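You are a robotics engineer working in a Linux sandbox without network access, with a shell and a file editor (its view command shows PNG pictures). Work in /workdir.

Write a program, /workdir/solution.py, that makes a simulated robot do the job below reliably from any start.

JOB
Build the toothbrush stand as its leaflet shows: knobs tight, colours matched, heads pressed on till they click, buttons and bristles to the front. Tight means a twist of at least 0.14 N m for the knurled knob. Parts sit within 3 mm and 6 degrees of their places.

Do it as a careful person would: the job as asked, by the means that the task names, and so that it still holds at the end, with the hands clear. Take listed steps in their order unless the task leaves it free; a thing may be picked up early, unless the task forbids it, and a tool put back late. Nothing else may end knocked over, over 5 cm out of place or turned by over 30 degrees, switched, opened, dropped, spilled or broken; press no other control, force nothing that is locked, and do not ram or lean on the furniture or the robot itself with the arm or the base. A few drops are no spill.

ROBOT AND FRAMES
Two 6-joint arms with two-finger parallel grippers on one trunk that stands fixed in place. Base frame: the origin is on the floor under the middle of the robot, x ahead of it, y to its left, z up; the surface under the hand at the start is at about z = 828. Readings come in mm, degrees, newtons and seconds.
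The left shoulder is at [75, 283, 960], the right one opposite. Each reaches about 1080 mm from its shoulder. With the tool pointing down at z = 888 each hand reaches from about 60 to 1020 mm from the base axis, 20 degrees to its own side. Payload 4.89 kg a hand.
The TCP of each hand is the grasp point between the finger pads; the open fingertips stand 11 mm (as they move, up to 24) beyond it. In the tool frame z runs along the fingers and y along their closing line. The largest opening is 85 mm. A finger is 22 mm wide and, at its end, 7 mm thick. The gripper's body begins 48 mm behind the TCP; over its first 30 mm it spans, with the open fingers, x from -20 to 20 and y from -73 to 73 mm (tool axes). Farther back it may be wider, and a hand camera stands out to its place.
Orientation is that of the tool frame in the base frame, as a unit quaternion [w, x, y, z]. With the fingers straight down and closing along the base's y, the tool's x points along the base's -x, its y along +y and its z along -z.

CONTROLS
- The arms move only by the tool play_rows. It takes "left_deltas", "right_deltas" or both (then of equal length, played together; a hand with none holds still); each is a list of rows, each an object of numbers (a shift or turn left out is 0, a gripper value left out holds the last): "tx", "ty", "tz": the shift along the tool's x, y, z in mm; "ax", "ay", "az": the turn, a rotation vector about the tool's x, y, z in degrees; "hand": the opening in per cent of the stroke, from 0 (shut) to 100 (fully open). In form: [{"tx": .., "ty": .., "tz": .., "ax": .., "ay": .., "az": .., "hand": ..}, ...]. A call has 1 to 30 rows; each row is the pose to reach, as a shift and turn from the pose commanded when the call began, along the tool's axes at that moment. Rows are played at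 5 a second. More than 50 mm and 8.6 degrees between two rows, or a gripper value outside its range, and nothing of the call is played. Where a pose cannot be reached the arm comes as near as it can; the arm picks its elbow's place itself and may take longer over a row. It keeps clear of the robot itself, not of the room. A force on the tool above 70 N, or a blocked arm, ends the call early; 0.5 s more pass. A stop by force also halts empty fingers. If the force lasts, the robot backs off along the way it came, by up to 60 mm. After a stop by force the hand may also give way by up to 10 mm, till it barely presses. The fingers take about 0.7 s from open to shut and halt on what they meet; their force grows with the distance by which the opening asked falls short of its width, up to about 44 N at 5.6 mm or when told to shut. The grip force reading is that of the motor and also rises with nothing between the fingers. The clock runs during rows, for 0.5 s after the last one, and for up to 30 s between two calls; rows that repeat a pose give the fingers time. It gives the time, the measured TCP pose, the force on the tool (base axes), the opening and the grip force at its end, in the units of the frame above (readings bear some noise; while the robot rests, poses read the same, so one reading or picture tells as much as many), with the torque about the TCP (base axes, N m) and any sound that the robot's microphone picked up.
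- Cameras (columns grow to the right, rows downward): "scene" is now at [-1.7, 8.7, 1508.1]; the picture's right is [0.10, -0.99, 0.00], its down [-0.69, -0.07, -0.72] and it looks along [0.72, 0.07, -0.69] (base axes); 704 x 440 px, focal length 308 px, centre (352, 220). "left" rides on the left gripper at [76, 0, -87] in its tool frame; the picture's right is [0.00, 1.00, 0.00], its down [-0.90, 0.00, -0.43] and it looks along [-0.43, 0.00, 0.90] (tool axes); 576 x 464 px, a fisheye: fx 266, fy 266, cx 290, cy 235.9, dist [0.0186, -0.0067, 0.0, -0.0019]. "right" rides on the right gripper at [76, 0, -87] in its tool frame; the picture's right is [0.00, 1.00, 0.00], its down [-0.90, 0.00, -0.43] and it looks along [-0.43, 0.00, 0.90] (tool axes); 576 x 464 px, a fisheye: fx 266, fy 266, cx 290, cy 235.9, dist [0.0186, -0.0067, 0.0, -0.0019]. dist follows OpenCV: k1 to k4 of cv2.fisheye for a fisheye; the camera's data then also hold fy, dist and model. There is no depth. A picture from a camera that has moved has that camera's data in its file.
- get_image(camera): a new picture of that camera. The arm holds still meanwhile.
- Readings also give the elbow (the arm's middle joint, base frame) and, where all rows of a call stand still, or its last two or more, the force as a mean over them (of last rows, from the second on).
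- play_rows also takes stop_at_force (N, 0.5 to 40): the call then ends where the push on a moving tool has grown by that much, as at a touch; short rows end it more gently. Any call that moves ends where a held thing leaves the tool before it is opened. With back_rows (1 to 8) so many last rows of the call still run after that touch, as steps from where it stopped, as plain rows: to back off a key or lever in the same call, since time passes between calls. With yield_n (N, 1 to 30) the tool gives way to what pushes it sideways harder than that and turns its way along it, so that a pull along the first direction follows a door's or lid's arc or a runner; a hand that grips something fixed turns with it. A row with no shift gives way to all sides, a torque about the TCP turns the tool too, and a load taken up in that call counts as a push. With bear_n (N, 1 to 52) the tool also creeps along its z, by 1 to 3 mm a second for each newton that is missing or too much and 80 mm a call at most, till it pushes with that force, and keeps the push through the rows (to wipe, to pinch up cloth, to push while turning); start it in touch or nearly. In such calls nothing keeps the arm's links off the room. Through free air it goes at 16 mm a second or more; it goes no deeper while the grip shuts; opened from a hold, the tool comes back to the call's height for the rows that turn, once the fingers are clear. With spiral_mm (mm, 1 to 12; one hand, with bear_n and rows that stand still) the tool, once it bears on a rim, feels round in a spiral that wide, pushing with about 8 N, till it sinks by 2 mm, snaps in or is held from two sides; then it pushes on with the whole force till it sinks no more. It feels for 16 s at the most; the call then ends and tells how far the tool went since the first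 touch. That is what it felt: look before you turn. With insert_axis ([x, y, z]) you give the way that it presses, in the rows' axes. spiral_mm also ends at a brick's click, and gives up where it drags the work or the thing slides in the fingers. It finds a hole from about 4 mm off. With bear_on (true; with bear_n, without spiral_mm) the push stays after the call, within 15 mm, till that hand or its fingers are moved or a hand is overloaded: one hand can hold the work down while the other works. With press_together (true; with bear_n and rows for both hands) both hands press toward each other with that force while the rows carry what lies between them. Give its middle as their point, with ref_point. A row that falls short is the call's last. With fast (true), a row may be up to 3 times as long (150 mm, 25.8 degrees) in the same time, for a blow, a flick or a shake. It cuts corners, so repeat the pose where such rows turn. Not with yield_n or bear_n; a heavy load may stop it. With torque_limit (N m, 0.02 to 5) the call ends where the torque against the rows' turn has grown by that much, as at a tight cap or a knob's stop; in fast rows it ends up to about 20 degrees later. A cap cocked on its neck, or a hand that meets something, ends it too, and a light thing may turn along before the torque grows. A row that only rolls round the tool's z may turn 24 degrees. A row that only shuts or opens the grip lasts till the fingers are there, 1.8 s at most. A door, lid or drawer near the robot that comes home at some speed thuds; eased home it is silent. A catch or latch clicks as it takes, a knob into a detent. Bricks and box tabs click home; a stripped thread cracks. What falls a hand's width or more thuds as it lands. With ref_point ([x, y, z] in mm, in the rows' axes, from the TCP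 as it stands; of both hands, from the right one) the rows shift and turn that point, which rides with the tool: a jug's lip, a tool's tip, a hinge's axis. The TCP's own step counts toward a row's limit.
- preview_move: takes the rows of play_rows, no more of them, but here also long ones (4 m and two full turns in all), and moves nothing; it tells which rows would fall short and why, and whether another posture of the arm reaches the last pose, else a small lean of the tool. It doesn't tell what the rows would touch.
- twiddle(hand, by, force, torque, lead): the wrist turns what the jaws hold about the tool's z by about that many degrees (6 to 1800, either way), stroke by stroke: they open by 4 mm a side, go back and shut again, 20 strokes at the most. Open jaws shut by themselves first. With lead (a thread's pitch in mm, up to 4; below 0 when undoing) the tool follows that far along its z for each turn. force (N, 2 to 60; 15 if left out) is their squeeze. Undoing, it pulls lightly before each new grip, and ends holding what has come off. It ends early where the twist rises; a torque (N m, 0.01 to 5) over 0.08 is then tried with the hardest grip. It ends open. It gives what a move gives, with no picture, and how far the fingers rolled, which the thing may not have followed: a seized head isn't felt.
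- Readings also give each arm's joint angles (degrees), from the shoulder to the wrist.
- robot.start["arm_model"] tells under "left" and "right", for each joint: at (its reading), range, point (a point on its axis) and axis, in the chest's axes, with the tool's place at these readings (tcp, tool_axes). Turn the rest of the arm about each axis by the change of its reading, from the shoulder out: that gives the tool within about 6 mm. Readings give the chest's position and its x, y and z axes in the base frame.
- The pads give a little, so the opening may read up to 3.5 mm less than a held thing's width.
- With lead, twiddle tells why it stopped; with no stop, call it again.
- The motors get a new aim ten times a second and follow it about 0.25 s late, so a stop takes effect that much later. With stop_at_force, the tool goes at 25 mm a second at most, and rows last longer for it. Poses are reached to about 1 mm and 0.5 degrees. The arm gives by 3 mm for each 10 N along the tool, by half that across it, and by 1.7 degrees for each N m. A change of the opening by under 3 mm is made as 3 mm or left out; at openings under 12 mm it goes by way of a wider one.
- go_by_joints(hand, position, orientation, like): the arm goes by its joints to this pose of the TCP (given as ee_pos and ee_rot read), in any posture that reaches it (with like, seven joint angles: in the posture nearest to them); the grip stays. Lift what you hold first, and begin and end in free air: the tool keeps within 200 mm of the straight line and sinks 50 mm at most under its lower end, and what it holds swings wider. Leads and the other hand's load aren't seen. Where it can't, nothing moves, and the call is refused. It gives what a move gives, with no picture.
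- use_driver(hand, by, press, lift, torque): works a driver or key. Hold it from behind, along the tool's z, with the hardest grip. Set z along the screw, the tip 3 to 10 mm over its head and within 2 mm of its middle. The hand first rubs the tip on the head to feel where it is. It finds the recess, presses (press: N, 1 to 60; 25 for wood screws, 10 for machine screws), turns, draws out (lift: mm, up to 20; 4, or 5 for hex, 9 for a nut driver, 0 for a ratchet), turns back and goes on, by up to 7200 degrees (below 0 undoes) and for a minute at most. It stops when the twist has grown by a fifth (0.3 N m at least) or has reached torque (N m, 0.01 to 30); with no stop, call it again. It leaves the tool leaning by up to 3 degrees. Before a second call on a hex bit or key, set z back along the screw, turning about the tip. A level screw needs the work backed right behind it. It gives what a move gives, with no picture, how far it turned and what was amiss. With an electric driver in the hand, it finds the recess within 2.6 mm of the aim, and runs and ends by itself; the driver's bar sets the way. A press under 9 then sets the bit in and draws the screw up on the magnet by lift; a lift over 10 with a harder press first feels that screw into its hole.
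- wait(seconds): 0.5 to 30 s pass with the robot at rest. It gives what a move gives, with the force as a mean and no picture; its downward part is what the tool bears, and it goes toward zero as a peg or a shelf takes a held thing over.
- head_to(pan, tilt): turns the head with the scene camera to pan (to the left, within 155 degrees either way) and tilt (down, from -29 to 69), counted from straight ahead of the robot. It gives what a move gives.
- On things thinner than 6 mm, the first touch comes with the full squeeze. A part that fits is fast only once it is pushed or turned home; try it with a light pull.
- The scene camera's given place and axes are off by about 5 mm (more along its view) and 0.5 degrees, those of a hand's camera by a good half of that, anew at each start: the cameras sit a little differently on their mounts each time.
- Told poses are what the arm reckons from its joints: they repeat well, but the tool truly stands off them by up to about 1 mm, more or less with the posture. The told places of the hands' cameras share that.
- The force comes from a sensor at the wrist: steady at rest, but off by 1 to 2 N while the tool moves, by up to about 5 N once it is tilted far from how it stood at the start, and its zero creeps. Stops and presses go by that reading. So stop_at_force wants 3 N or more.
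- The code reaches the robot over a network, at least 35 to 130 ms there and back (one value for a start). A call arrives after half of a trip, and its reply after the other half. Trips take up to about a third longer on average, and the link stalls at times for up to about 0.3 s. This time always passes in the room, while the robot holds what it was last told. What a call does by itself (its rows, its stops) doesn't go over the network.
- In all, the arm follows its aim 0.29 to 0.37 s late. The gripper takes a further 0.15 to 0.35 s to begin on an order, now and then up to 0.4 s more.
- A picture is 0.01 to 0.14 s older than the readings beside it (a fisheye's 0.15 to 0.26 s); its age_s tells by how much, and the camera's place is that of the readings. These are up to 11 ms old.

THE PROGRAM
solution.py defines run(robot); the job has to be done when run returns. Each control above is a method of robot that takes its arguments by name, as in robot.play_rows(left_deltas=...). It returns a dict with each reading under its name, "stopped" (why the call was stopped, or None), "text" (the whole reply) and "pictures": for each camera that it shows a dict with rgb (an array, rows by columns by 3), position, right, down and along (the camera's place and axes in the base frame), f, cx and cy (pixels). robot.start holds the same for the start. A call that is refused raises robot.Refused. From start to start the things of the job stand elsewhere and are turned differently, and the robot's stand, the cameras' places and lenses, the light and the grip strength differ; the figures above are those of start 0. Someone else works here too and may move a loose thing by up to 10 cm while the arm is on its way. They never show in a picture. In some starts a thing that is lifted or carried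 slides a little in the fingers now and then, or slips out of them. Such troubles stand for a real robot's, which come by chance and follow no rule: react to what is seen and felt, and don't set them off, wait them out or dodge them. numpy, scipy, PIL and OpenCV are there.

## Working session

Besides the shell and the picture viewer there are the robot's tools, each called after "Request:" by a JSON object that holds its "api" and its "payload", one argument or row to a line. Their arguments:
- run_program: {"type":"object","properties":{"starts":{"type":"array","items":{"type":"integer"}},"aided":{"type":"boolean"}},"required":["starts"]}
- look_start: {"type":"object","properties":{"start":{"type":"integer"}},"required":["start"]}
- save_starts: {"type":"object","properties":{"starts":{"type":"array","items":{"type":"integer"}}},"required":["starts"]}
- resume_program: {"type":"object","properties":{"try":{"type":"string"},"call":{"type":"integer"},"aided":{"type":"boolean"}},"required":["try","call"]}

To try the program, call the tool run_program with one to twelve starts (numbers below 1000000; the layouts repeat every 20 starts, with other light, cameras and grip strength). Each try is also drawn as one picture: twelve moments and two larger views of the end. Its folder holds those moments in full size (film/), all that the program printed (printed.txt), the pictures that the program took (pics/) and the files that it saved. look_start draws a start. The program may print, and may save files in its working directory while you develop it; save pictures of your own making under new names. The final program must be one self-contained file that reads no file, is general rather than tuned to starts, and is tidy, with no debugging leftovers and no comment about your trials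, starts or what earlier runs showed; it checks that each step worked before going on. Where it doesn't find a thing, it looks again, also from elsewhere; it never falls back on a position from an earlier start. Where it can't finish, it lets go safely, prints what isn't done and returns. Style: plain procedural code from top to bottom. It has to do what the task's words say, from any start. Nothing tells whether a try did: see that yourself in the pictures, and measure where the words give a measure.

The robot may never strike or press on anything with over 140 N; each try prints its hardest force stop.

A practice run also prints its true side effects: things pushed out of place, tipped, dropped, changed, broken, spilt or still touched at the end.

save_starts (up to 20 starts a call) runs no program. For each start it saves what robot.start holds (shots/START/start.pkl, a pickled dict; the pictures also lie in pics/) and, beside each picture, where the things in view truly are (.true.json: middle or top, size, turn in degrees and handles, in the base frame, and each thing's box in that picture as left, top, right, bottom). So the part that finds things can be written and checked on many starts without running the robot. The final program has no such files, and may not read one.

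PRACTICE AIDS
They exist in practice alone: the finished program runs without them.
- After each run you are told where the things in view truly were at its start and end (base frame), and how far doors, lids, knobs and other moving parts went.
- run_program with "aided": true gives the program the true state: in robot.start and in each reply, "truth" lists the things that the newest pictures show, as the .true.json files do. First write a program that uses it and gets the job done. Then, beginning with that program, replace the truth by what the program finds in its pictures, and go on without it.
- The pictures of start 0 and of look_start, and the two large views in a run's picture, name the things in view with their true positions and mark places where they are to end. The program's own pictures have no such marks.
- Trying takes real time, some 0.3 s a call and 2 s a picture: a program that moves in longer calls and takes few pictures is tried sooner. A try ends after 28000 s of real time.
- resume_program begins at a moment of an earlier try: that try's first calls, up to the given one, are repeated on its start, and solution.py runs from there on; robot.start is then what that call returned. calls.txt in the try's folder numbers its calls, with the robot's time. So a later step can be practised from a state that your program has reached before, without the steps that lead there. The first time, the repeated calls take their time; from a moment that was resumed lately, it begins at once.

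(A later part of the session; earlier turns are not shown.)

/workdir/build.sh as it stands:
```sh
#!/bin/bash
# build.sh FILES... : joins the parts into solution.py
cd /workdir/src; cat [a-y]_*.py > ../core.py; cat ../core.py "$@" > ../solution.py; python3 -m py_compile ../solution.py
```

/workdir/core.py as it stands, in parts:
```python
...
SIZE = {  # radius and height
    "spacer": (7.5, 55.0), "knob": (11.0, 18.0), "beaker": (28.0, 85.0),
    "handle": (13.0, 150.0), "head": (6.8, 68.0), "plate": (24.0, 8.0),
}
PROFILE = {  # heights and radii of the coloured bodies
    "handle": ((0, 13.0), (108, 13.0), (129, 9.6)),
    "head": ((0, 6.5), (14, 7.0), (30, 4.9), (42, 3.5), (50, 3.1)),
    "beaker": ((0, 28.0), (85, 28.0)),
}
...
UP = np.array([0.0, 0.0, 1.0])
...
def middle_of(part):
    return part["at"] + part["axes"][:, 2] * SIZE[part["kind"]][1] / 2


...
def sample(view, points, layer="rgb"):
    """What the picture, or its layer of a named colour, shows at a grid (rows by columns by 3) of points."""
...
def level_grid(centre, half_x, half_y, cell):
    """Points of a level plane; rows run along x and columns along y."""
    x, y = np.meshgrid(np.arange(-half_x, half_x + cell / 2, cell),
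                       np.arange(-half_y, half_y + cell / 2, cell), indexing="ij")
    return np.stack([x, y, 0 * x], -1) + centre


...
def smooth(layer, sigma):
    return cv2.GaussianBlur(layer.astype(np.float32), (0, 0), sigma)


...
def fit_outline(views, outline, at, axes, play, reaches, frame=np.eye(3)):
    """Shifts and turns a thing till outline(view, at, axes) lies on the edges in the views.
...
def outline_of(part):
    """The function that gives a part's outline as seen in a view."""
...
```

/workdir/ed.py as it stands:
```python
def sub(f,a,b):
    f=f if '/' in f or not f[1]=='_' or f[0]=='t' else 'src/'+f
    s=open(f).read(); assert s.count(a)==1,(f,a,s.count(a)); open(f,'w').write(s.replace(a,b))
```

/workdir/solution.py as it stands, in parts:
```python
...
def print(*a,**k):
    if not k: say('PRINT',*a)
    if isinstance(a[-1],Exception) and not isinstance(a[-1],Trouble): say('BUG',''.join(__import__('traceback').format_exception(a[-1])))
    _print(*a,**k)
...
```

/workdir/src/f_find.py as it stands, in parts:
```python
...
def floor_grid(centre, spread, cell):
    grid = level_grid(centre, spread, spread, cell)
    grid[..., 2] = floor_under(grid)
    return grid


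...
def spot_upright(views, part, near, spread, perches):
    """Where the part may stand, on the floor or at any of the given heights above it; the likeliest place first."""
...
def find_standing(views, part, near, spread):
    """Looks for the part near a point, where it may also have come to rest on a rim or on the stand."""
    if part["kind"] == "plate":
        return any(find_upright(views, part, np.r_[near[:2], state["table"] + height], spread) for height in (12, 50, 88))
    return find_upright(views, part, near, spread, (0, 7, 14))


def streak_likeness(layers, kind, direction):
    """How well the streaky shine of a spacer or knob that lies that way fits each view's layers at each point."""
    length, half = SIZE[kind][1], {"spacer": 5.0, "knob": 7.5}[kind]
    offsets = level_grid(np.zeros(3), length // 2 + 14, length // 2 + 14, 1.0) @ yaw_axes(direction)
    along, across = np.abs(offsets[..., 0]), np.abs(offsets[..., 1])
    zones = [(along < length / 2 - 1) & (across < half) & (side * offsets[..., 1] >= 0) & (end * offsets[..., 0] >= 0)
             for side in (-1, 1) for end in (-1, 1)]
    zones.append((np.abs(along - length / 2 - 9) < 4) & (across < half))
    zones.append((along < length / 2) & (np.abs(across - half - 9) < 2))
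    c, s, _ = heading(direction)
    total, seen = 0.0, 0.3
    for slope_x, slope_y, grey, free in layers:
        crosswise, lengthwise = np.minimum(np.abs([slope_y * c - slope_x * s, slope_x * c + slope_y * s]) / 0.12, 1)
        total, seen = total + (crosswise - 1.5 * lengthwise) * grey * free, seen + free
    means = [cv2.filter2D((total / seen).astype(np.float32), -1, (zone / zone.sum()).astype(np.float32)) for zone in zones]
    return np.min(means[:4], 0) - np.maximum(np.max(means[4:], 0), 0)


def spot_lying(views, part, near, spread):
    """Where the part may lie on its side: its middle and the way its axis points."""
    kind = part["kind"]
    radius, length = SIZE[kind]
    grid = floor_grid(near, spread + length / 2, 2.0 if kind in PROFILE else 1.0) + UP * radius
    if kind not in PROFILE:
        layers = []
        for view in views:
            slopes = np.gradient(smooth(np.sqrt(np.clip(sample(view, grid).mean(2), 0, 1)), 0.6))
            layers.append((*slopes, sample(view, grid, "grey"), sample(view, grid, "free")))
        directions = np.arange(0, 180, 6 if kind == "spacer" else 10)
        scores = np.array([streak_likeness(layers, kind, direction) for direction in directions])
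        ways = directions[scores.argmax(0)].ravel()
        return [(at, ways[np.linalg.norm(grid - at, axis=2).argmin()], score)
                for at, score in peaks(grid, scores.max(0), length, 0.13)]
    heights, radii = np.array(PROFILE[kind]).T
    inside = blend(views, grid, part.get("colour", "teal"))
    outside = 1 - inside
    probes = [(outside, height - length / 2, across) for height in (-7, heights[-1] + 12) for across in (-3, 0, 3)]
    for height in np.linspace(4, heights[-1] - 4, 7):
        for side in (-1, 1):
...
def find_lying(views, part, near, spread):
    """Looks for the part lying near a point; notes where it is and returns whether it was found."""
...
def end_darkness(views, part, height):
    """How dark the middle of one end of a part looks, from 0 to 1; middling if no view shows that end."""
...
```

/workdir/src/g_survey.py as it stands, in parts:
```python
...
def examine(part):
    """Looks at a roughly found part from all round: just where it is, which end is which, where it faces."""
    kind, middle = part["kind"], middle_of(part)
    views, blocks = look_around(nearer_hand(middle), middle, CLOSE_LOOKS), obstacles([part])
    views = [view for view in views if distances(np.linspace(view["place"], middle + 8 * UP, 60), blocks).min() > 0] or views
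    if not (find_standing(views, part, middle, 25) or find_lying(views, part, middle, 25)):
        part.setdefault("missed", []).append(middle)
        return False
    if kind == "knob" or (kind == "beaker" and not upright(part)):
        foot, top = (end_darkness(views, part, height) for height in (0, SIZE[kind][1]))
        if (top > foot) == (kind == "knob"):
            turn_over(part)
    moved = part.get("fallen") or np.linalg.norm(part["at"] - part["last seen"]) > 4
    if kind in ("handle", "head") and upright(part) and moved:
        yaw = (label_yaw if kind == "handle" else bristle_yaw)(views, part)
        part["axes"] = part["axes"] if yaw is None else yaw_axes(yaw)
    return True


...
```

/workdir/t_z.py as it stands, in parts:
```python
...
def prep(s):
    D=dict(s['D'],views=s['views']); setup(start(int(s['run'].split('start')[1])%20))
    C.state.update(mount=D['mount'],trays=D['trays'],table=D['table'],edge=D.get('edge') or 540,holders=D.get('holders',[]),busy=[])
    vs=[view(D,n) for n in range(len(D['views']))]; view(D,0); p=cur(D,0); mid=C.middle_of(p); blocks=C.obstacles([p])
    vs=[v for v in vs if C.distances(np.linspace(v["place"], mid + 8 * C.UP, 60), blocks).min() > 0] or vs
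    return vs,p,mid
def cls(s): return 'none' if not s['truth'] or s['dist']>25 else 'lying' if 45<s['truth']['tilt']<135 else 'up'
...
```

```bash
cd /workdir && sed -n 1,300p src/i_handle.py
```

```text
# ---------------------------------------------------------------- taking and placing

NUDGES = [np.zeros(3)] * 2 + [radius * heading(angle + first) for radius, first in ((1.6, 0), (3.0, 30))
                              for angle in (180, 0, 60, -120, -60, 120)]
GRIP_PLAY = {  # how far a part may well sit off in the fingers: ahead, aside, up, and turned about those
    "spacer": (0.7, 0.7, 3, 0, 0, 0), "knob": (0.7, 0.7, 3, 0, 0, 0), "plate": (4, 3, 2, 0.5, 4, 2),
    "handle": (0.3, 0.8, 3, 0.3, 1, 0), "head": (1, 1.5, 2, 0.5, 0.5, 0), "beaker": (3, 1.5, 2, 0.5, 2, 0),
}
SEAT_PLAY = {  # the same on the stand
    "spacer": (0.7, 0.7, 1.2, 0, 0, 0), "knob": (0.5, 0.5, 4, 0, 0, 0), "plate": (4, 4, 4, 2, 2, 2),
    "handle": (0.4, 0.4, 4, 1, 1, 0), "head": (1.5, 1.5, 3, 0.3, 0.3, 0), "beaker": (3, 3, 3, 6, 6, 0),
}
SLIDES = {"spacer": 35, "handle": 60, "beaker": 25}  # how far these may slide down and still be held
SLIDE_PLAY, SWING_PLAY = (0.1, 0.5, 3, 0.2, 0.3, 0), (0.5, 1, 3, 2, 2, 0)
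SEATED_WITHIN = {"spacer": 40.0, "plate": 5.0, "handle": 5.0, "knob": 2.8, "head": 3.0, "beaker": 2.5}


def holds(part):
    """Whether the fingers, told to shut, still have the part between them; a handle or head may hang by its thin end."""
    return opening_of(part["held"]) > (2.5 if part["kind"] in HOLDERS else grasp_of(part)[2] - 4.5)


def in_hand(part):
    """Notes and returns where the held part's foot now is."""
    place, axes = measured(part["held"])
    part["at"], part["axes"] = place + axes @ part["grip"][0], axes @ part["grip"][1]
    return part["at"]


def look_for_beaker(hand, beaker):
    """Looks for the beaker from higher up, where the fingers do not hide it."""
    lift(hand, 80)
    beaker["lost"] = not find_upright(look_around(hand, beaker["at"], SEARCH_LOOKS[:2]), beaker, beaker["at"], 105)
    if beaker["lost"]:
        search(beaker)


def look_again(hand, part):
    """Looks at a part from just above, and at the beaker if it is near; returns whether the way down is as planned."""
    views, before = [look(hand)], part["at"]
    if not find_upright(views, part, before, 25, (before[2] - floor_under(before),)):
        raise Trouble("the %s is not where it was" % name_of(part))
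    moved = np.linalg.norm(part["at"] - before)
    if moved > 6 and part["kind"] == "head":
        part["fallen"] = True
        raise Trouble("the %s has been moved, and may have been turned" % name_of(part))
    for beaker in parts_of("beaker", placed=False, lost=False):
        before = beaker["at"]
        if beaker is part or not upright(beaker) or np.linalg.norm(before - part["at"]) > 220:
            continue
        if not find_upright(views, beaker, before, 105) and not part.get("looked round"):
            part["looked round"] = True
            look_for_beaker(hand, beaker)
            return False
        moved = max(moved, np.linalg.norm(beaker["at"] - before))
    return moved < 6


def take(hand, part, pose, fresh):
    """Grips the part, after one more look unless it was just seen. Returns False if it has to be planned anew."""
    use(hand)
    height, before = clear_height(part, pose), part["at"]
    above = raised(pose, height)
    if not fresh and part["kind"] == "head" and pose[4] > 5:  # from straight above it would hide itself
        above = within_reach(hand, make_pose(above, pose[3]), 3)
    travel(hand, above, wide(part))
    if not fresh and not look_again(hand, part):
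        return False
    pose = pose + np.r_[part["at"] - before, 0, 0]
    part.setdefault("tried", []).append(pose)
    if abs(above[4] - pose[4]) > 1:
        glide(hand, [raised(pose, height)])
    entry = pose - np.r_[12 * tool_axes(pose)[:, 2], 0, 0] if by_web(part) else raised(pose, height - 14)
    glide(hand, [entry, pose], step=14, stop_at_force=10)
    if not -3.6 < set_opening(hand, 0) - grasp_of(part)[2] < 4:
        part.setdefault("missed", []).append(middle_of(part))
        raise Trouble("the fingers missed the %s" % name_of(part))
    offset, axes = grip_at(part, *measured(hand))
    squared = Rotation.align_vectors([axes[:, 2] * (1, 0, 1)], [axes[:, 2]])[0].as_matrix()
    part.update(held=hand, grip=(offset * (1, 0, 1), squared @ axes))  # the pads centre and square it
    return True


def lift(hand, height):
    glide(hand, [within_reach(hand, raised(pose_of(hand), height), 0)], step=15 if len(carried(hand)) else 25)


def sideways_lean(hand):
    return np.degrees(np.arcsin(measured(hand)[1][2, 1]))


def rock(hand, part, by, rise):
    """Leans the hand sideways about the foot of the part in its fingers, and raises it."""
    move = np.array([UP * rise, heading(pose_of(hand)[3]) * by]) @ measured(hand)[1]
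    count, pivot = int(abs(by) / 8) + 1, part["grip"][0] + 9 * part["grip"][1][:, 2]
    if play(hand, [make_row(*move * k / count) for k in range(1, count + 1)], ref_point=pivot.tolist())["stopped"]:
        raise Trouble("the %s hand was stopped while rocking the %s" % (hand, name_of(part)))


def rock_out(hand, part):
    """Pulls at a wedged part and rocks it from side to side, with a new grip for each stroke, till it is free."""
    for way in (1, -1) * 10:
        rise = 7.0
        rock(hand, part, 0, rise)
        for _ in range(14):
            loose, far_enough = np.linalg.norm(force_on(hand)) < 7, way * sideways_lean(hand) > 24
            if loose and rise > 24:
                return
            if far_enough and not loose:
                break
            more = np.clip(0.4 * (force_on(hand)[2] + 20), -3, 8)
            rock(hand, part, 0 if far_enough else 7 * way, more)
            rise += more
        rock(hand, part, -9 * way, -8)
        set_opening(hand, 30)
        rock(hand, part, 0, 8 - rise)
        set_opening(hand, 0)
    raise Trouble("the %s is stuck" % name_of(part))


def work_loose(part):
    """Gets a gripped part off the tray's rim, while the other hand holds the tray down."""
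    hand, helper, foot = part["held"], other(part["held"]), part["at"]
    part["fallen"] = True
    state["busy"] = [post(foot, 35, 80), post(foot + UP * 80, 100, 400)]
    try:
        pose = pressing_pose(helper, foot)
        travel(helper, raised(pose, 40), 0)
        glide(helper, [raised(pose, 8), raised(pose, -10)])
        for _ in range(5):
            shift(helper, -UP * np.clip(0.3 * (48 - force_on(helper)[2]), -8, 8))
        rock_out(hand, part)
    except Trouble:
        part["held"] = False
        set_opening(hand, 45)
        raise
    finally:
        rock(hand, part, -sideways_lean(hand), 25)
        lift(helper, 70)
        park(helper)
        state["busy"] = []


def fit_held(view, part, height, swing, play, reaches):
    """Fits the held part, supposing that the fingertips have it at that height and that it has swung so far about them."""
    tool = measured(part["held"])[1]
    pinch, outline = part["at"] + pinch_height(part) * part["axes"][:, 2], outline_of(part)
    axes = Rotation.from_rotvec(swing * tool[:, 1], degrees=True).as_matrix() @ part["axes"]
    frame = np.stack([np.cross(tool[:, 1], axes[:, 2]), tool[:, 1], axes[:, 2]], 1)
    at, axes, share, count = fit_outline([view], lambda view, at, axes: outline(view, at - height * axes[:, 2], axes),
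                                         pinch, axes, play, reaches, frame)
    return at - height * axes[:, 2], axes, share, count


def pinch_height(part):
    offset, axes = part["grip"]
    return (20 * UP - offset) @ axes[:, 2]


def measure_grip(view, part):
    """Measures how the part sits in the fingers, if the view shows it; a long part may have slid down or swung."""
    kind, height, foot = part["kind"], pinch_height(part), in_hand(part)
    if kind in SLIDES:
        slid = [fit_held(view, part, height + slide, 0, SLIDE_PLAY, (4, 2)) for slide in range(0, SLIDES[kind], 5)]
        best = max(slid, key=lambda fit: fit[3])
        if best[3] > slid[0][3] + 4:
            height += (foot - best[0]) @ part["axes"][:, 2]
    best = fit_held(view, part, height, 0, GRIP_PLAY[kind], (5, 2.5, 1.5))
    if kind == "handle" and best[2] < 0.4:
        swung = max((fit_held(view, part, height, swing, SWING_PLAY, (6, 3, 1.5))
                     for height in range(85, 135, 6) for swing in range(-42, 43, 6)), key=lambda fit: fit[3])
        best = swung if swung[3] > max(best[3] + 12, 40) else best
    if best[2] > 0.25:
        part.update(at=best[0], axes=best[1])
        part["grip"] = grip_at(part, *measured(part["held"]))


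def poise(part, foot, yaw, yaws):
    """Brings the held part upright, its foot to the point, turned to whichever yaw allowed is nearest."""
    hand, plate = part["held"], part["kind"] == "plate"
    if yaws is not None:
        yaw = min(tool_yaws(part["grip"], yaws), key=lambda option: abs(option - yaw), default=yaw)
    risen = raised(pose_of(hand), max(foot[2] - in_hand(part)[2], 0))
    glide(hand, [risen, pose_for(part["grip"], foot, yaw)], step=20, stop_at_force=20)
    for _ in range(3):
        miss, twist = foot - in_hand(part), plate * (yaw - pose_of(hand)[3])
        if np.hypot(miss[0], miss[1]) + 1.85 * abs(twist) < (0.85 if plate else 0.65):
            break
        if plate:
            glide(hand, [pose_of(hand) + np.r_[miss, twist, 0]])
        else:
            shift(hand, miss)


def feel_down(part, level, force):
    """Lowers the held part till it touches; returns how far above the level its foot then is."""
    shift(part["held"], UP * (level - in_hand(part)[2]), stop_at_force=force)
    if not holds(part):
        raise Trouble("the %s slipped out" % name_of(part))
    return in_hand(part)[2] - level


def hover(part, yaw):
    """Carries the held part to just above its place, finding the stand anew if need be; returns a view from there."""
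    hand, kind = part["held"], part["kind"]
    for again in (False, True):
        if again:
            locate_stand(hand)
        foot, entry, _, _ = seat_target(part)
        pose = pose_for(part["grip"], foot + UP * (entry + 12 + SAG.get(kind, 0)), yaw)
        if kind in SAG:
            pose = within_reach(hand, pose, 0)
        elif by_web(part):  # the plate is held beside the discs, so as not to hide them
            pose[:3] += 20 * heading(yaw)
        elif kind == "plate":
            pose[:3] -= 70 * heading(yaw + 90) * np.sign(heading(yaw + 90)[0])
        travel(hand, pose)
        view = look(hand)
        if follow_stand([view]) or kind == "beaker":  # the beaker hides most of the stand
            break
    return view


def aim(view, part):
    """Measures the held part in the view; returns where its foot is to go."""
    measure_grip(view, part)
    if part["kind"] == "handle" and part["axes"][2, 2] < 0.99:
        raise Trouble("the %s has swung in the fingers" % name_of(part))
    foot = seat_target(part)[0]
    if part["kind"] == "head":
        handle = parts_of("handle", colour=part["colour"])[0]
        at, axes, share, _ = fit_outline([view], outline_of(handle), seat_target(handle)[0], np.eye(3),
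                                         (1.5, 1.5, 0, 0.7, 0.7, 0), (5, 2.5, 1.5))
        if share > 0.3:
            foot = at + axes[:, 2] * SEAT["head"][0]
    return foot


def insert(part, yaw):
    """Carries the held part to the stand and lowers it into its place, feeling for the way in."""
    hand, kind = part["held"], part["kind"]
    foot = aim(hover(part, yaw), part)
    _, entry, yaws, _ = seat_target(part)
    if kind == "plate":
        glide(hand, [pose_for(part["grip"], foot + UP * (entry + 12), yaw)])
    for attempt, nudge in enumerate(NUDGES):
        if attempt == 1 and kind != "plate":
            view = look(hand)
            follow_stand([view])
            foot = aim(view, part)
        poise(part, foot + UP * (entry + 3) + yaw_axes(yaw) @ nudge, yaw, yaws)
        if kind == "plate" and not plate_starts(part, foot[2] + entry):
            short = entry
        else:
            short = feel_down(part, foot[2] - 3, 4) - 3
        if 2 < short < entry - 10:  # well in, but rubbing: give way sideways and push harder
            shift(hand, 0.3 * force_on(hand) * (1, 1, 0))
            short = feel_down(part, foot[2] - 3, 9) - 3
        if short < SEATED_WITHIN[kind]:
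            return
        lift(hand, entry + 4 - short)
    raise Trouble("the %s does not go into its place" % name_of(part))


def plate_starts(part, level):
    """Lowers the plate a little way onto the rods; returns whether both have entered."""
    hand, lean = part["held"], part["grip"][1][:, 2]
    short = feel_down(part, level - 6, 3)
    measure_grip(look(hand), part)
    return short < 2.5 and np.degrees(np.linalg.norm(part["grip"][1][:, 2] - lean)) < 1.2


def let_go(part):
    """Opens the fingers and lifts them clear of the part."""
    hand = part["held"]
    in_hand(part)
    part["held"] = False
    set_opening(hand, wide(part))
    lift(hand, clear_height(part, pose_of(hand)))


def set_down(part, target, yaw):
    """Stands or lays the held part on the counter."""
    foot, _, _, lean = target
    travel(part["held"], pose_for(part["grip"], foot + UP * 22, yaw, lean))
    feel_down(part, foot[2] - 14, 4)
    let_go(part)
    part["at"][2] = foot[2]
    part["lost"] = bool(part.get("fallen"))
    if not lean:
        part["axes"] = yaw_axes(yaw_of(part))


def inspect(views, part):
    """Notes whether the views show the part on its seat (placed); it is done if it is also fast there."""
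    kind = part["kind"]
    seat, square = seat_target(part)[0] - UP * TRAVEL.get(kind, 0) * part.get("fast", 0), yaw_axes(state["base"]["yaw"])
    reaches = (12, 6, 3, 1.5) if kind == "beaker" else (6, 3, 1.5)
```

```bash
cd /workdir && sed -n 300,570p src/i_handle.py; cat src/j_main.py
```

```text
    reaches = (12, 6, 3, 1.5) if kind == "beaker" else (6, 3, 1.5)
    at, axes, share, _ = fit_outline(views, outline_of(dict(part, axes=square)), seat, square, SEAT_PLAY[kind], reaches)
    there = np.linalg.norm((at - seat)[:2]) < 4 and abs(at[2] - seat[2]) < 5 + TRAVEL.get(kind, 0)
    least = 0.47 if kind in ("spacer", "knob") and not part.get("placed") else 0.3  # a bare rod looks a little like them
    part["placed"] = bool(share > least and there and axes[2, 2] > 0.998)
    part["done"] = part["placed"] and part.get("fast", kind in ("spacer", "plate", "beaker"))
    if part["placed"]:
        part.update(at=np.r_[at[:2], seat[2]], axes=axes)


def press_head(part):
    """Presses the head, which rests on its shaft, down till it clicks."""
    if not part.get("held"):
        plan = plan_for(part, seat_target(part))
        if plan is None:
            raise Trouble("there is no way to take the %s" % name_of(part))
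        take(plan[0], part, plan[1], True)
    hand, state["clicked"] = part["held"], False
    for push in (TRAVEL["head"] + 8, 7, 6, 5, 5, 4, 4):
        shift(hand, -UP * push, step=6)
        if state["clicked"] or force_on(hand)[2] > 50:
            break
    shift(hand, UP * 0.5 * max(force_on(hand)[2], 0), step=8)
    part["fast"] = state["clicked"]


def side_view(along, turn):
    """A view of the handles there, from as near as a hand can get to the side that lies so far round from the front."""
    point, way = on_base(along, 85), state["base"]["yaw"] - 90 + turn
    blocks, balls = obstacles(), gripper_shape(STROKE)
    sides = sorted(itertools.product(range(-60, 61, 15), SIDE),
                   key=lambda side: abs(side[0]) + 35 * (side[1] != state["working"]))
    for (aside, hand), (rise, tilt) in itertools.product(sides, ((45, -25), (58, -15), (45, 0), (60, 15))):
        ahead = arm_azimuth(hand, point)
        camera = point + 200 * (np.cos(np.radians(rise)) * heading(way + aside) + np.sin(np.radians(rise)) * UP)
        pose = make_pose(camera, ahead + wrap(way + aside + 180 - ahead), tilt)
        pose[:3] -= tool_axes(pose) @ CAMERA
        if min(np.subtract(clearance(hand, pose, balls, blocks), (8, 14))) > 0:
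            use(hand)
            travel(hand, pose, STROKE)
            break
    return look(state["working"])


def turn_handle(part):
    """Turns a seated handle to the front, or else halfway: lifted a little or, if its head is on, by that."""
    foot, entry, (front,), _ = seat_target(part)
    rise = 30
    for head in parts_of("head", colour=part["colour"], placed=True):
        part, foot, rise = dict(head, axes=part["axes"], tried=[]), head["at"], 0
    for goal in (front, front + wrap(yaw_of(part) - front) / 2):
        plan = choose_grip(part, [(foot, entry, (goal,), 0)])
        if plan:
            hand, pose, _, yaw = plan
            take(hand, part, pose, True)
            lift(hand, rise)
            poise(part, foot + rise * UP, yaw, (goal,))
            feel_down(part, foot[2] - 3, 4)
            let_go(part)
            return
    raise Trouble("there is no way to turn the %s" % name_of(part))


def face_front(part):
    """Checks that a handle is on its seat, and turns it till its button faces the front."""
    for _ in range(4):
        view = side_view(part["along"], 0)
        inspect([view], part)
        if not part["placed"]:
            return
        yaw = label_yaw([view], part)
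        for turn in (72, 144, -144, -72):
            if yaw is None:
                yaw = label_yaw([side_view(part["along"], turn)], part)
        if yaw is None:
            raise Trouble("the button of the %s is not to be seen" % name_of(part))
        if abs(wrap(yaw - state["base"]["yaw"])) < (4.8 if parts_of("head", colour=part["colour"], placed=True) else 3.3):
            part["done"] = part["fast"] = True
            return
        part["axes"] = yaw_axes(yaw)
        turn_handle(part)


def roll(hand, by, **options):
    count = int(np.ceil(abs(by) / 24))
    return play(hand, [make_row((0, 0, 0), (0, 0, by * k / count)) for k in range(1, count + 1)], **options)


def room_to_turn(knob):
    """The hand that can best turn the knob, the middle of the yaws open to it, and their span."""
    blocks, point = obstacles([knob]), on_base(knob["along"], SEAT["knob"][0] + 28)
    balls, sweeps = gripper_shape(32), {}
    for hand in state["mount"]:
        yaws = [yaw for yaw in range(-230, 231, 5)
                if min(np.subtract(clearance(hand, make_pose(point, yaw), balls, blocks), (3, 4))) > 0]
        sweeps[hand] = max(np.split(yaws, np.flatnonzero(np.diff(yaws) > 5) + 1), key=len)
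    hand = max(sweeps, key=lambda hand: len(sweeps[hand]) + 20 * (hand == state["working"] and len(sweeps[hand]) > 30))
    if len(sweeps[hand]) < 16:
        raise Trouble("there is no room to turn the knob")
    return hand, (sweeps[hand][0] + sweeps[hand][-1]) / 2, min(312.0, np.ptp(sweeps[hand]) - 10)


def tighten(knob):
    """Spins the knob down its rod with long, light strokes, then twists it tight."""
    hand, middle, sweep = room_to_turn(knob)
    if knob.get("held") == hand and abs(pose_of(hand)[4]) < 3 and abs(knob["grip"][0][0]) < 3:
        knob["held"] = False
        set_opening(hand, 32)
    else:
        if knob.get("held"):
            let_go(knob)
        use(hand)
        yaw = np.clip(0, middle - sweep / 2, middle + sweep / 2)
        travel(hand, within_reach(hand, make_pose(on_base(knob["along"], SEAT["knob"][0] + 63), yaw), 0), 32)
        follow_stand([look(hand)])
        pose = make_pose(on_base(knob["along"], SEAT["knob"][0] + 28), yaw)
        glide(hand, [raised(pose, 22), pose], step=12, stop_at_force=10)
    point, turned, stopped = on_base(knob["along"], SEAT["knob"][0] + 28), 0.0, None
    while turned + sweep < 5.3 * 360 and not stopped:
        roll(hand, pose_of(hand)[3] - middle - sweep / 2)
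        glide(hand, [make_pose(point - UP * turned / 360, middle + sweep / 2)])
        if set_opening(hand, 20) < 20.4:
            knob["placed"] = False
            raise Trouble("the knob is not on its rod")
        stopped = roll(hand, sweep, torque_limit=0.1)["stopped"]
        turned += middle + sweep / 2 - pose_of(hand)[3]
        set_opening(hand, 32)
    roll(hand, pose_of(hand)[3] - middle)
    glide(hand, [make_pose(point - UP * turned / 360, middle)])
    for _ in range(3):
        knob["done"] = "torque asked" in call("twiddle", hand=hand, by=900, lead=1.0, torque=0.2)["text"]
        if knob["done"]:
            break
    knob["at"] = on_base(knob["along"], SEAT["knob"][0] - TRAVEL["knob"])
    lift(hand, 45)
    if not knob["done"]:
        raise Trouble("the knob does not get tight")


def move_clear(part):
    """Brings a fallen part that can't be gripped properly where it is out into the open."""
    low = part["kind"] == "knob" or (part["kind"] != "plate" and not upright(part))
    pinch = choose_pinch(part) if low else None
    part.setdefault("missed", []).append(middle_of(part))
    if pinch is None:
        raise Trouble("there is no way to take the %s" % name_of(part))
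    hand, pose, opening, goal = pinch
    use(hand)
    part.setdefault("tried", []).append(pose)
    travel(hand, raised(pose, clear_height(part, pose)), opening)
    glide(hand, [raised(pose, 30), pose], step=14, stop_at_force=10)
    if not (2.5 if part["kind"] in HOLDERS else 12) < set_opening(hand, 0) < opening - 2:
        raise Trouble("the fingers missed the %s" % name_of(part))
    part.update(held=hand, grip=grip_at(part, *measured(hand)), fallen=True)
    lift(hand, 35)
    travel(hand, raised(goal, 22))
    shift(hand, -24 * UP, stop_at_force=4)
    in_hand(part)
    part.update(held=False, lost=True)
    set_opening(hand, opening)
    lift(hand, 60)


def plan_for(part, seat):
    """How to take the part: straight to its seat if possible, else to a place from where that will be; or None."""
    standing = upright(part) or part["kind"] == "plate"
    choices = [standing_targets(part)]
    if not standing:
        choices.append(lying_targets(part))
    elif rim_through(part) is None:
        choices.insert(0, [seat])
    for cramped, targets in itertools.product((False, True), choices):
        part["cramped"] = cramped
        plan = choose_grip(part, targets)
        if plan:
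            return plan
    return None


def advance(part, fresh):
    """Takes the part a step on: to a better place for a new grip, or to its seat, where it is made fast."""
    kind, seat = part["kind"], seat_target(part)
    if not part.get("placed"):
        plan = plan_for(part, seat)
        if plan is None:
            move_clear(part)
            return
        hand, pose, target, yaw = plan
        if not take(hand, part, pose, fresh):
            return
        if rim_through(part) is not None:
            work_loose(part)
        lift(hand, 35)
        if target is not seat:
            set_down(part, target, yaw)
            return
        insert(part, yaw)
        in_hand(part)
        part["placed"] = True
    if kind == "knob":
        tighten(part)
        return
    if kind == "head":
        press_head(part)
    if part.get("held"):
        let_go(part)
    if kind == "handle":
        face_front(part)
    elif kind == "beaker":
        inspect([look(state["working"])] + locate_stand(state["working"]), part)
    else:
        inspect([look(state["working"])], part)
    if not part["done"]:
        raise Trouble("the %s is not seen to be home" % name_of(part))


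def recover(part):
    """Frees the hand after a mishap, and finds out where the stand is and whether the part is on it."""
    hand, kind = state["working"], part["kind"]
    call("wait", seconds=1.0)
    seat, entry, _, _ = seat_target(part)
    if part.get("held"):
        in_hand(part)
    near_seat = "at" in part and np.linalg.norm((part["at"] - seat)[:2]) < 60
    if part.get("held") and holds(part) and not part.get("placed"):
        lift(hand, max(25, near_seat * (seat[2] + entry + 12 - part["at"][2])))
        measure_grip(look(hand), part)
        targets = standing_targets(part) + lying_targets(part)
        _, target, yaw = best_placing(hand, part, part["grip"], targets, obstacles(), pose_of(hand)[3])
        if target is not None:
            part["fallen"] = part.get("fallen") or bool(target[3])
            set_down(part, target, yaw)
            locate_stand(hand)
            return
        feel_down(part, state["table"], 4)
    if kind == "spacer" and near_seat and np.linalg.norm((part["at"] - seat)[:2]) < 4:
        part["placed"] = part.get("placed") or part["at"][2] < seat[2] + entry - 5
    part.update(fallen=bool(part.get("fallen") or part.get("held") or near_seat), held=False, lost=True)
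    set_opening(hand, max(wide(part), opening_of(hand)))
    lift(hand, 60)
    if near_seat:
        views = locate_stand(hand)
        if not (kind == "knob" and part.get("placed")):  # the fingers tell better whether a knob is still on
            inspect(views + look_around(hand, seat + UP * SIZE[kind][1] / 2, SEAT_LOOKS), part)
        part["lost"] = not part["placed"]


def install(part, along):
    """Brings a part to its place on the stand and makes it fast; tries again after a mishap."""
    part["along"], mishap, deadline = along, False, state["reply"]["time"] + 700
    for _ in range(12):
        if state["reply"]["time"] > deadline:
            break
        try:
            if mishap:
                recover(part)
            mishap, fresh = False, part["lost"]
            if part.get("done") or (part["lost"] and not search(part)):
                return
            advance(part, fresh)
        except Exception as trouble:
            print("Mishap:", trouble)
            mishap = True
    if mishap:
        recover(part)


# ---------------------------------------------------------------- the job

def begin(robot):
    state.clear()
    start, hands = robot.start, ("left", "right")
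    parts = [{"kind": kind} for kind in ("spacer", "spacer", "plate", "knob", "knob")]
    parts += [{"kind": kind, "colour": colour} for kind in ("handle", "head") for colour in COLOURS]
    state.update(robot=robot, reply=start, parts=parts + [{"kind": "beaker"}], shapes={}, trays={}, holders=[], busy=[],
                 table=828.0, working=None, mount={hand: np.zeros(6) for hand in hands},
                 shoulder={hand: np.add(start["chest position"], start["arm_model"][hand]["point"][0]) for hand in hands})


def awkwardness(part):
    """Orders like parts: the one that is easier to get at is taken first."""
    if part["lost"]:
        return np.inf
    blocks, balls = obstacles([part]), gripper_shape(wide(part))
    room = max((clearance("left", pose, balls, blocks)[1] for pose, _ in grasps(part) if abs(pose[4]) < 5), default=0)
    return 100 * (rim_through(part) is not None) - min(room, 8) - 0.001 * part["at"][0]


def check_handles():
    """Looks at the handles from the front, and sees to any that the work since has turned."""
    try:
        views = [side_view(0.0, 0)]
    except Trouble:  # then each is looked at by itself
        views = []
    for handle in parts_of("handle", done=True):
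        yaw = label_yaw(views, handle)
        if yaw is None or abs(wrap(yaw - state["base"]["yaw"])) > 4.2:
            handle.update(done=False, fast=False)
            install(handle, handle["along"])


def build():
    """The leaflet's steps. What rests on a part that is missing is left out."""
    survey()
    rods = sorted(RODS, key=lambda along: -on_base(along)[1])
    for kind, places in (("spacer", rods), ("plate", [0.0]), ("knob", rods)):
        for along, part in zip(places, sorted(parts_of(kind), key=awkwardness)):
            install(part, along)
            if not part.get("placed"):
                return
    discs = sorted(zip(DISCS, state["base"]["colours"]), key=lambda disc: -on_base(disc[0])[1])
    for along, colour in discs:
        install(parts_of("handle", colour=colour)[0], along)
    for along, colour in discs:
        if parts_of("handle", colour=colour, placed=True):
            check_handles()
            install(parts_of("head", colour=colour)[0], along)
    install(parts_of("beaker")[0], RING)
    check_handles()


def withdraw():
    """Puts down what is still held and takes the hand out of the way."""
    for part in state["parts"]:
        if part.get("held"):
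            shift(part["held"], UP * (state["table"] - in_hand(part)[2]), stop_at_force=4)
            let_go(part)
    park(state["working"])


def run(robot):
    begin(robot)
    for stage in (build, withdraw):
        try:
            stage()
        except Exception as trouble:  # whatever went wrong, the hands are to be left empty and clear
            print("Stopped:", trouble)
    missing = [name_of(part) for part in state["parts"] if not part.get("done")]
    print("Not done: " + ", ".join(missing) if missing else "The stand is built.")
```

```bash
cd /workdir && python - <<'EOF'
from ed import sub
sub('f_find.py','''def streak_likeness(layers, kind, direction):
    """How well the streaky shine of a spacer or knob that lies that way fits each view's layers at each point."""
    length, half = SIZE[kind][1], {"spacer": 5.0, "knob": 7.5}[kind]
''','''def knurl_direction(views, foot):
    """The way the axis of a knob there points, if streaks across its top show that it lies on its side; else None."""
    grid, grain = level_grid(foot + UP * 19, 9, 9, 0.5), 0.0
    inside = np.linalg.norm((grid - foot)[..., :2], axis=2) < 6.5
    for view in views:
        slope_x, slope_y = np.gradient(smooth(np.sqrt(np.clip(sample(view, grid).mean(2), 0, 1)), 1.0), 0.5)
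        slopes = (slope_x + 1j * slope_y)[inside]
        grain += np.mean(slopes ** 2 / (np.abs(slopes) + 0.02)) / len(views)
    return np.angle(grain, deg=True) / 2 + 90 if abs(grain) > 0.022 else None


def streak_likeness(layers, direction):
    """How well the streaky shine of a spacer that lies that way fits each view's layers at each point."""
    length, half = SIZE["spacer"][1], 5.0
''')
sub('f_find.py','''    grid = floor_grid(near, spread + length / 2, 2.0 if kind in PROFILE else 1.0) + UP * radius
    if kind not in PROFILE:
''','''    if kind == "knob":  # from above it is much like a standing one
        fits = [fit_outline(views, outline_of(dict(part, axes=axes)), foot, axes, (8, 8, 0, 0, 0, 0), (3, 1.5))
                for foot, axes in spot_upright(views, part, near, spread, (0,))]
        return [(foot + UP * radius, direction, share) for foot, _, share, _ in fits if share > 0.4
                for direction in [knurl_direction(views, foot)] if direction is not None]
    grid = floor_grid(near, spread + length / 2, 2.0 if kind in PROFILE else 1.0) + UP * radius
    if kind == "spacer":
''')
sub('f_find.py','''        directions = np.arange(0, 180, 6 if kind == "spacer" else 10)
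        scores = np.array([streak_likeness(layers, kind, direction) for direction in directions])
''','''        directions = np.arange(0, 180, 6)
        scores = np.array([streak_likeness(layers, direction) for direction in directions])
''')
sub('g_survey.py','''    if not (find_standing(views, part, middle, 25) or find_lying(views, part, middle, 25)):
''','''    finders = (find_lying, find_standing) if kind == "knob" else (find_standing, find_lying)
    if not any(find(views, part, middle, 25) for find in finders):
''')
EOF
./build.sh dev.txt; cat t_n.py | head -60
cat > t_k3.py <<'EOF'
from t_z import *
out=[]
for s in S:
    if s['kind']!='knob': continue
    vs,p,mid=prep(s); t=s['truth']
    ly=C.spot_lying(vs,p,mid,25); ok=C.find_lying(vs,p,mid,25)
    if ok or cls(s)=='lying' or ly:
        e=np.round(C.middle_of(p)-np.array(t['centre']),1).tolist() if t and ok else None
        d=[round(C.end_darkness(vs,p,h),2) for h in (0,18)] if ok else None
        print(cls(s),s['run'],s['ns'][0],ok,[(round(float(l[1])%180),round(l[2],2)) for l in ly],e,d,t and (t['yaw'],t['tilt']),round(s['dist']))
print(sum(s['kind']=='knob' for s in S))
EOF
python t_k3.py
```

```text
import core as C, numpy as np, pickle, cv2, sys, copy
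from t_base import setup
from devlib import start
def load(d):
    D=pickle.load(open(f'runs/{d}/data.pkl','rb')); s=int(d.split('start')[1]); setup(start(s%20))
    C.state.update(mount=D['mount'],trays=D['trays'],table=D['table']); return D
def view(D,n,state=True):
    k=D['views'][n]; v={a:b for a,b in k.items() if a not in ('png','free','parts','base')}
    v['rgb']=cv2.imdecode(k['png'],1).astype(np.float32)/255
    v['free']=np.unpackbits(k['free'])[:v['rgb'][...,0].size].reshape(v['rgb'].shape[:2]).astype(np.float32)
    if state:
        C.state['parts']=copy.deepcopy(k['parts']); C.state['base']=copy.deepcopy(k['base'])
    return v
def cur(D,n): return C.state['parts'][D['views'][n]['part']]
def show(rgb,g=0.7): return (255*np.clip(rgb,0,1)**g).astype(np.uint8)[:,:,::-1].copy()
def tile(ims,cols,out='v/a.png'):
    ims=list(ims)
    while len(ims)%cols: ims.append(ims[0]*0)
    cv2.imwrite(out,np.vstack([np.hstack(ims[i:i+cols]) for i in range(0,len(ims),cols)]))
def label(im,t): cv2.putText(im,str(t),(5,15),0,.5,(0,255,255),1); return im
def sheet(D,ns,cols=3,scale=1):
    tile([label(cv2.resize(show(view(D,n,False)['rgb']),None,fx=scale,fy=scale,interpolation=cv2.INTER_AREA),f"{n} {D['views'][n]['tag']}") for n in ns],cols)
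def draw(v,outline,at,axes,reach=2,k=3,w=190,h=240):
    im=cv2.resize(show(v['rgb']),None,fx=k,fy=k,interpolation=cv2.INTER_CUBIC); P=[]
    for s in outline(v,at,axes):
        if not len(s[0]): continue
        n,o,f,sight=C.find_edges(v,s,reach)
        for p,q,ok in zip(C.project(v,s[0]),C.project(v,s[0]+n*o[:,None]),f):
            cv2.circle(im,tuple(((p+.5)*k).astype(int)),1,(0,0,255),-1); P.append((p+.5)*k)
            if ok: cv2.circle(im,tuple(((q+.5)*k).astype(int)),1,(0,255,255),-1)
    c=np.clip((np.min(P,0)+np.max(P,0))/2,(w,h),np.array(im.shape[1::-1])-(w,h)).astype(int); return im[c[1]-h:c[1]+h,c[0]-w:c[0]+w].copy()
def tr(v,part):
    c=[t for t in (v['truth'] or []) if part['kind'] in t['name'] and part.get('colour','') in t['name'] and 'tray' not in t['name']]
    if not c: return None
    mid=part['at']+part['axes'][:,2]*C.SIZE[part['kind']][1]/2
    return min(c,key=lambda t:np.linalg.norm(t['centre']-mid))
def named(v,n): return [t for t in (v['truth'] or []) if n in t['name']]
if __name__=='__main__':
    D=load(sys.argv[1]); sheet(D,[int(a) for a in sys.argv[2:]])
lying 028_start122 49 True [(91, np.float64(0.51))] [1.3, -1.5, 0.1] [0, np.float32(0.28)] (176.0, 86) 3
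lying 028_start122 62 True [(87, np.float64(0.43))] [-1.9, 1.3, 0.1] [np.float32(0.13), np.float32(0.84)] (-94.0, 86) 2
lying 028_start122 70 True [(88, np.float64(0.44))] [-1.3, 1.0, 0.1] [np.float32(0.03), np.float32(0.81)] (-94.0, 86) 4
lying 047_start271 91 True [(150, np.float64(0.6))] [0.7, -0.1, -0.4] [0.3, np.float32(0.33)] (61.0, 86) 1
lying 047_start271 99 True [(150, np.float64(0.52))] [-0.1, 0.1, -0.4] [np.float32(0.34), np.float32(0.04)] (62.0, 86) 2
lying 047_start271 107 True [(149, np.float64(0.52))] [-0.3, -0.7, -0.4] [np.float32(0.3), np.float32(0.11)] (62.0, 86) 3
lying 047_start271 120 False [(163, np.float64(0.52))] None None (75.0, 86) 6
lying 047_start271 162 False [(165, np.float64(0.46))] None None (75.0, 86) 18
none 047_start271 210 False [(163, np.float64(0.46))] None None (75.0, 86) 30
up 047_start274 71 True [(58, np.float64(0.48))] [-17.1, -23.5, 1.8] [np.float32(0.35), 0] (-94.0, 0) 2
up 047_start274 79 True [(58, np.float64(0.53))] [-17.2, -23.0, 1.8] [np.float32(0.38), 0] (-94.0, 0) 2
up 047_start274 87 True [(57, np.float64(0.55))] [-17.3, -23.0, 1.8] [np.float32(0.33), 0] (-94.0, 0) 2
up 047_start274 95 True [(57, np.float64(0.53))] [-17.0, -23.5, 1.8] [np.float32(0.33), 0] (-94.0, 0) 2
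up 047_start274 103 True [(58, np.float64(0.53))] [-17.3, -23.2, 1.8] [np.float32(0.37), 0] (-94.0, 0) 2
up 047_start274 111 True [(56, np.float64(0.53))] [-17.2, -23.1, 1.8] [np.float32(0.28), 0] (-94.0, 0) 2
up 047_start274 119 True [(57, np.float64(0.5))] [-17.4, -23.1, 1.8] [np.float32(0.35), 0] (-94.0, 0) 2
up 047_start274 127 True [(56, np.float64(0.49))] [-17.4, -23.4, 1.8] [np.float32(0.34), 0] (-94.0, 0) 2
up 047_start274 135 True [(56, np.float64(0.46))] [-17.5, -23.2, 1.8] [np.float32(0.33), 0] (-94.0, 0) 2
up 047_start274 143 True [(57, np.float64(0.5))] [-17.2, -23.4, 1.8] [np.float32(0.32), 0] (-94.0, 0) 2
up 047_start274 151 True [(57, np.float64(0.48))] [-17.3, -23.4, 1.8] [np.float32(0.32), 0] (-94.0, 0) 2
up 047_start274 159 True [(58, np.float64(0.49))] [-17.4, -23.4, 1.8] [np.float32(0.22), 0] (-94.0, 0) 2
97
```

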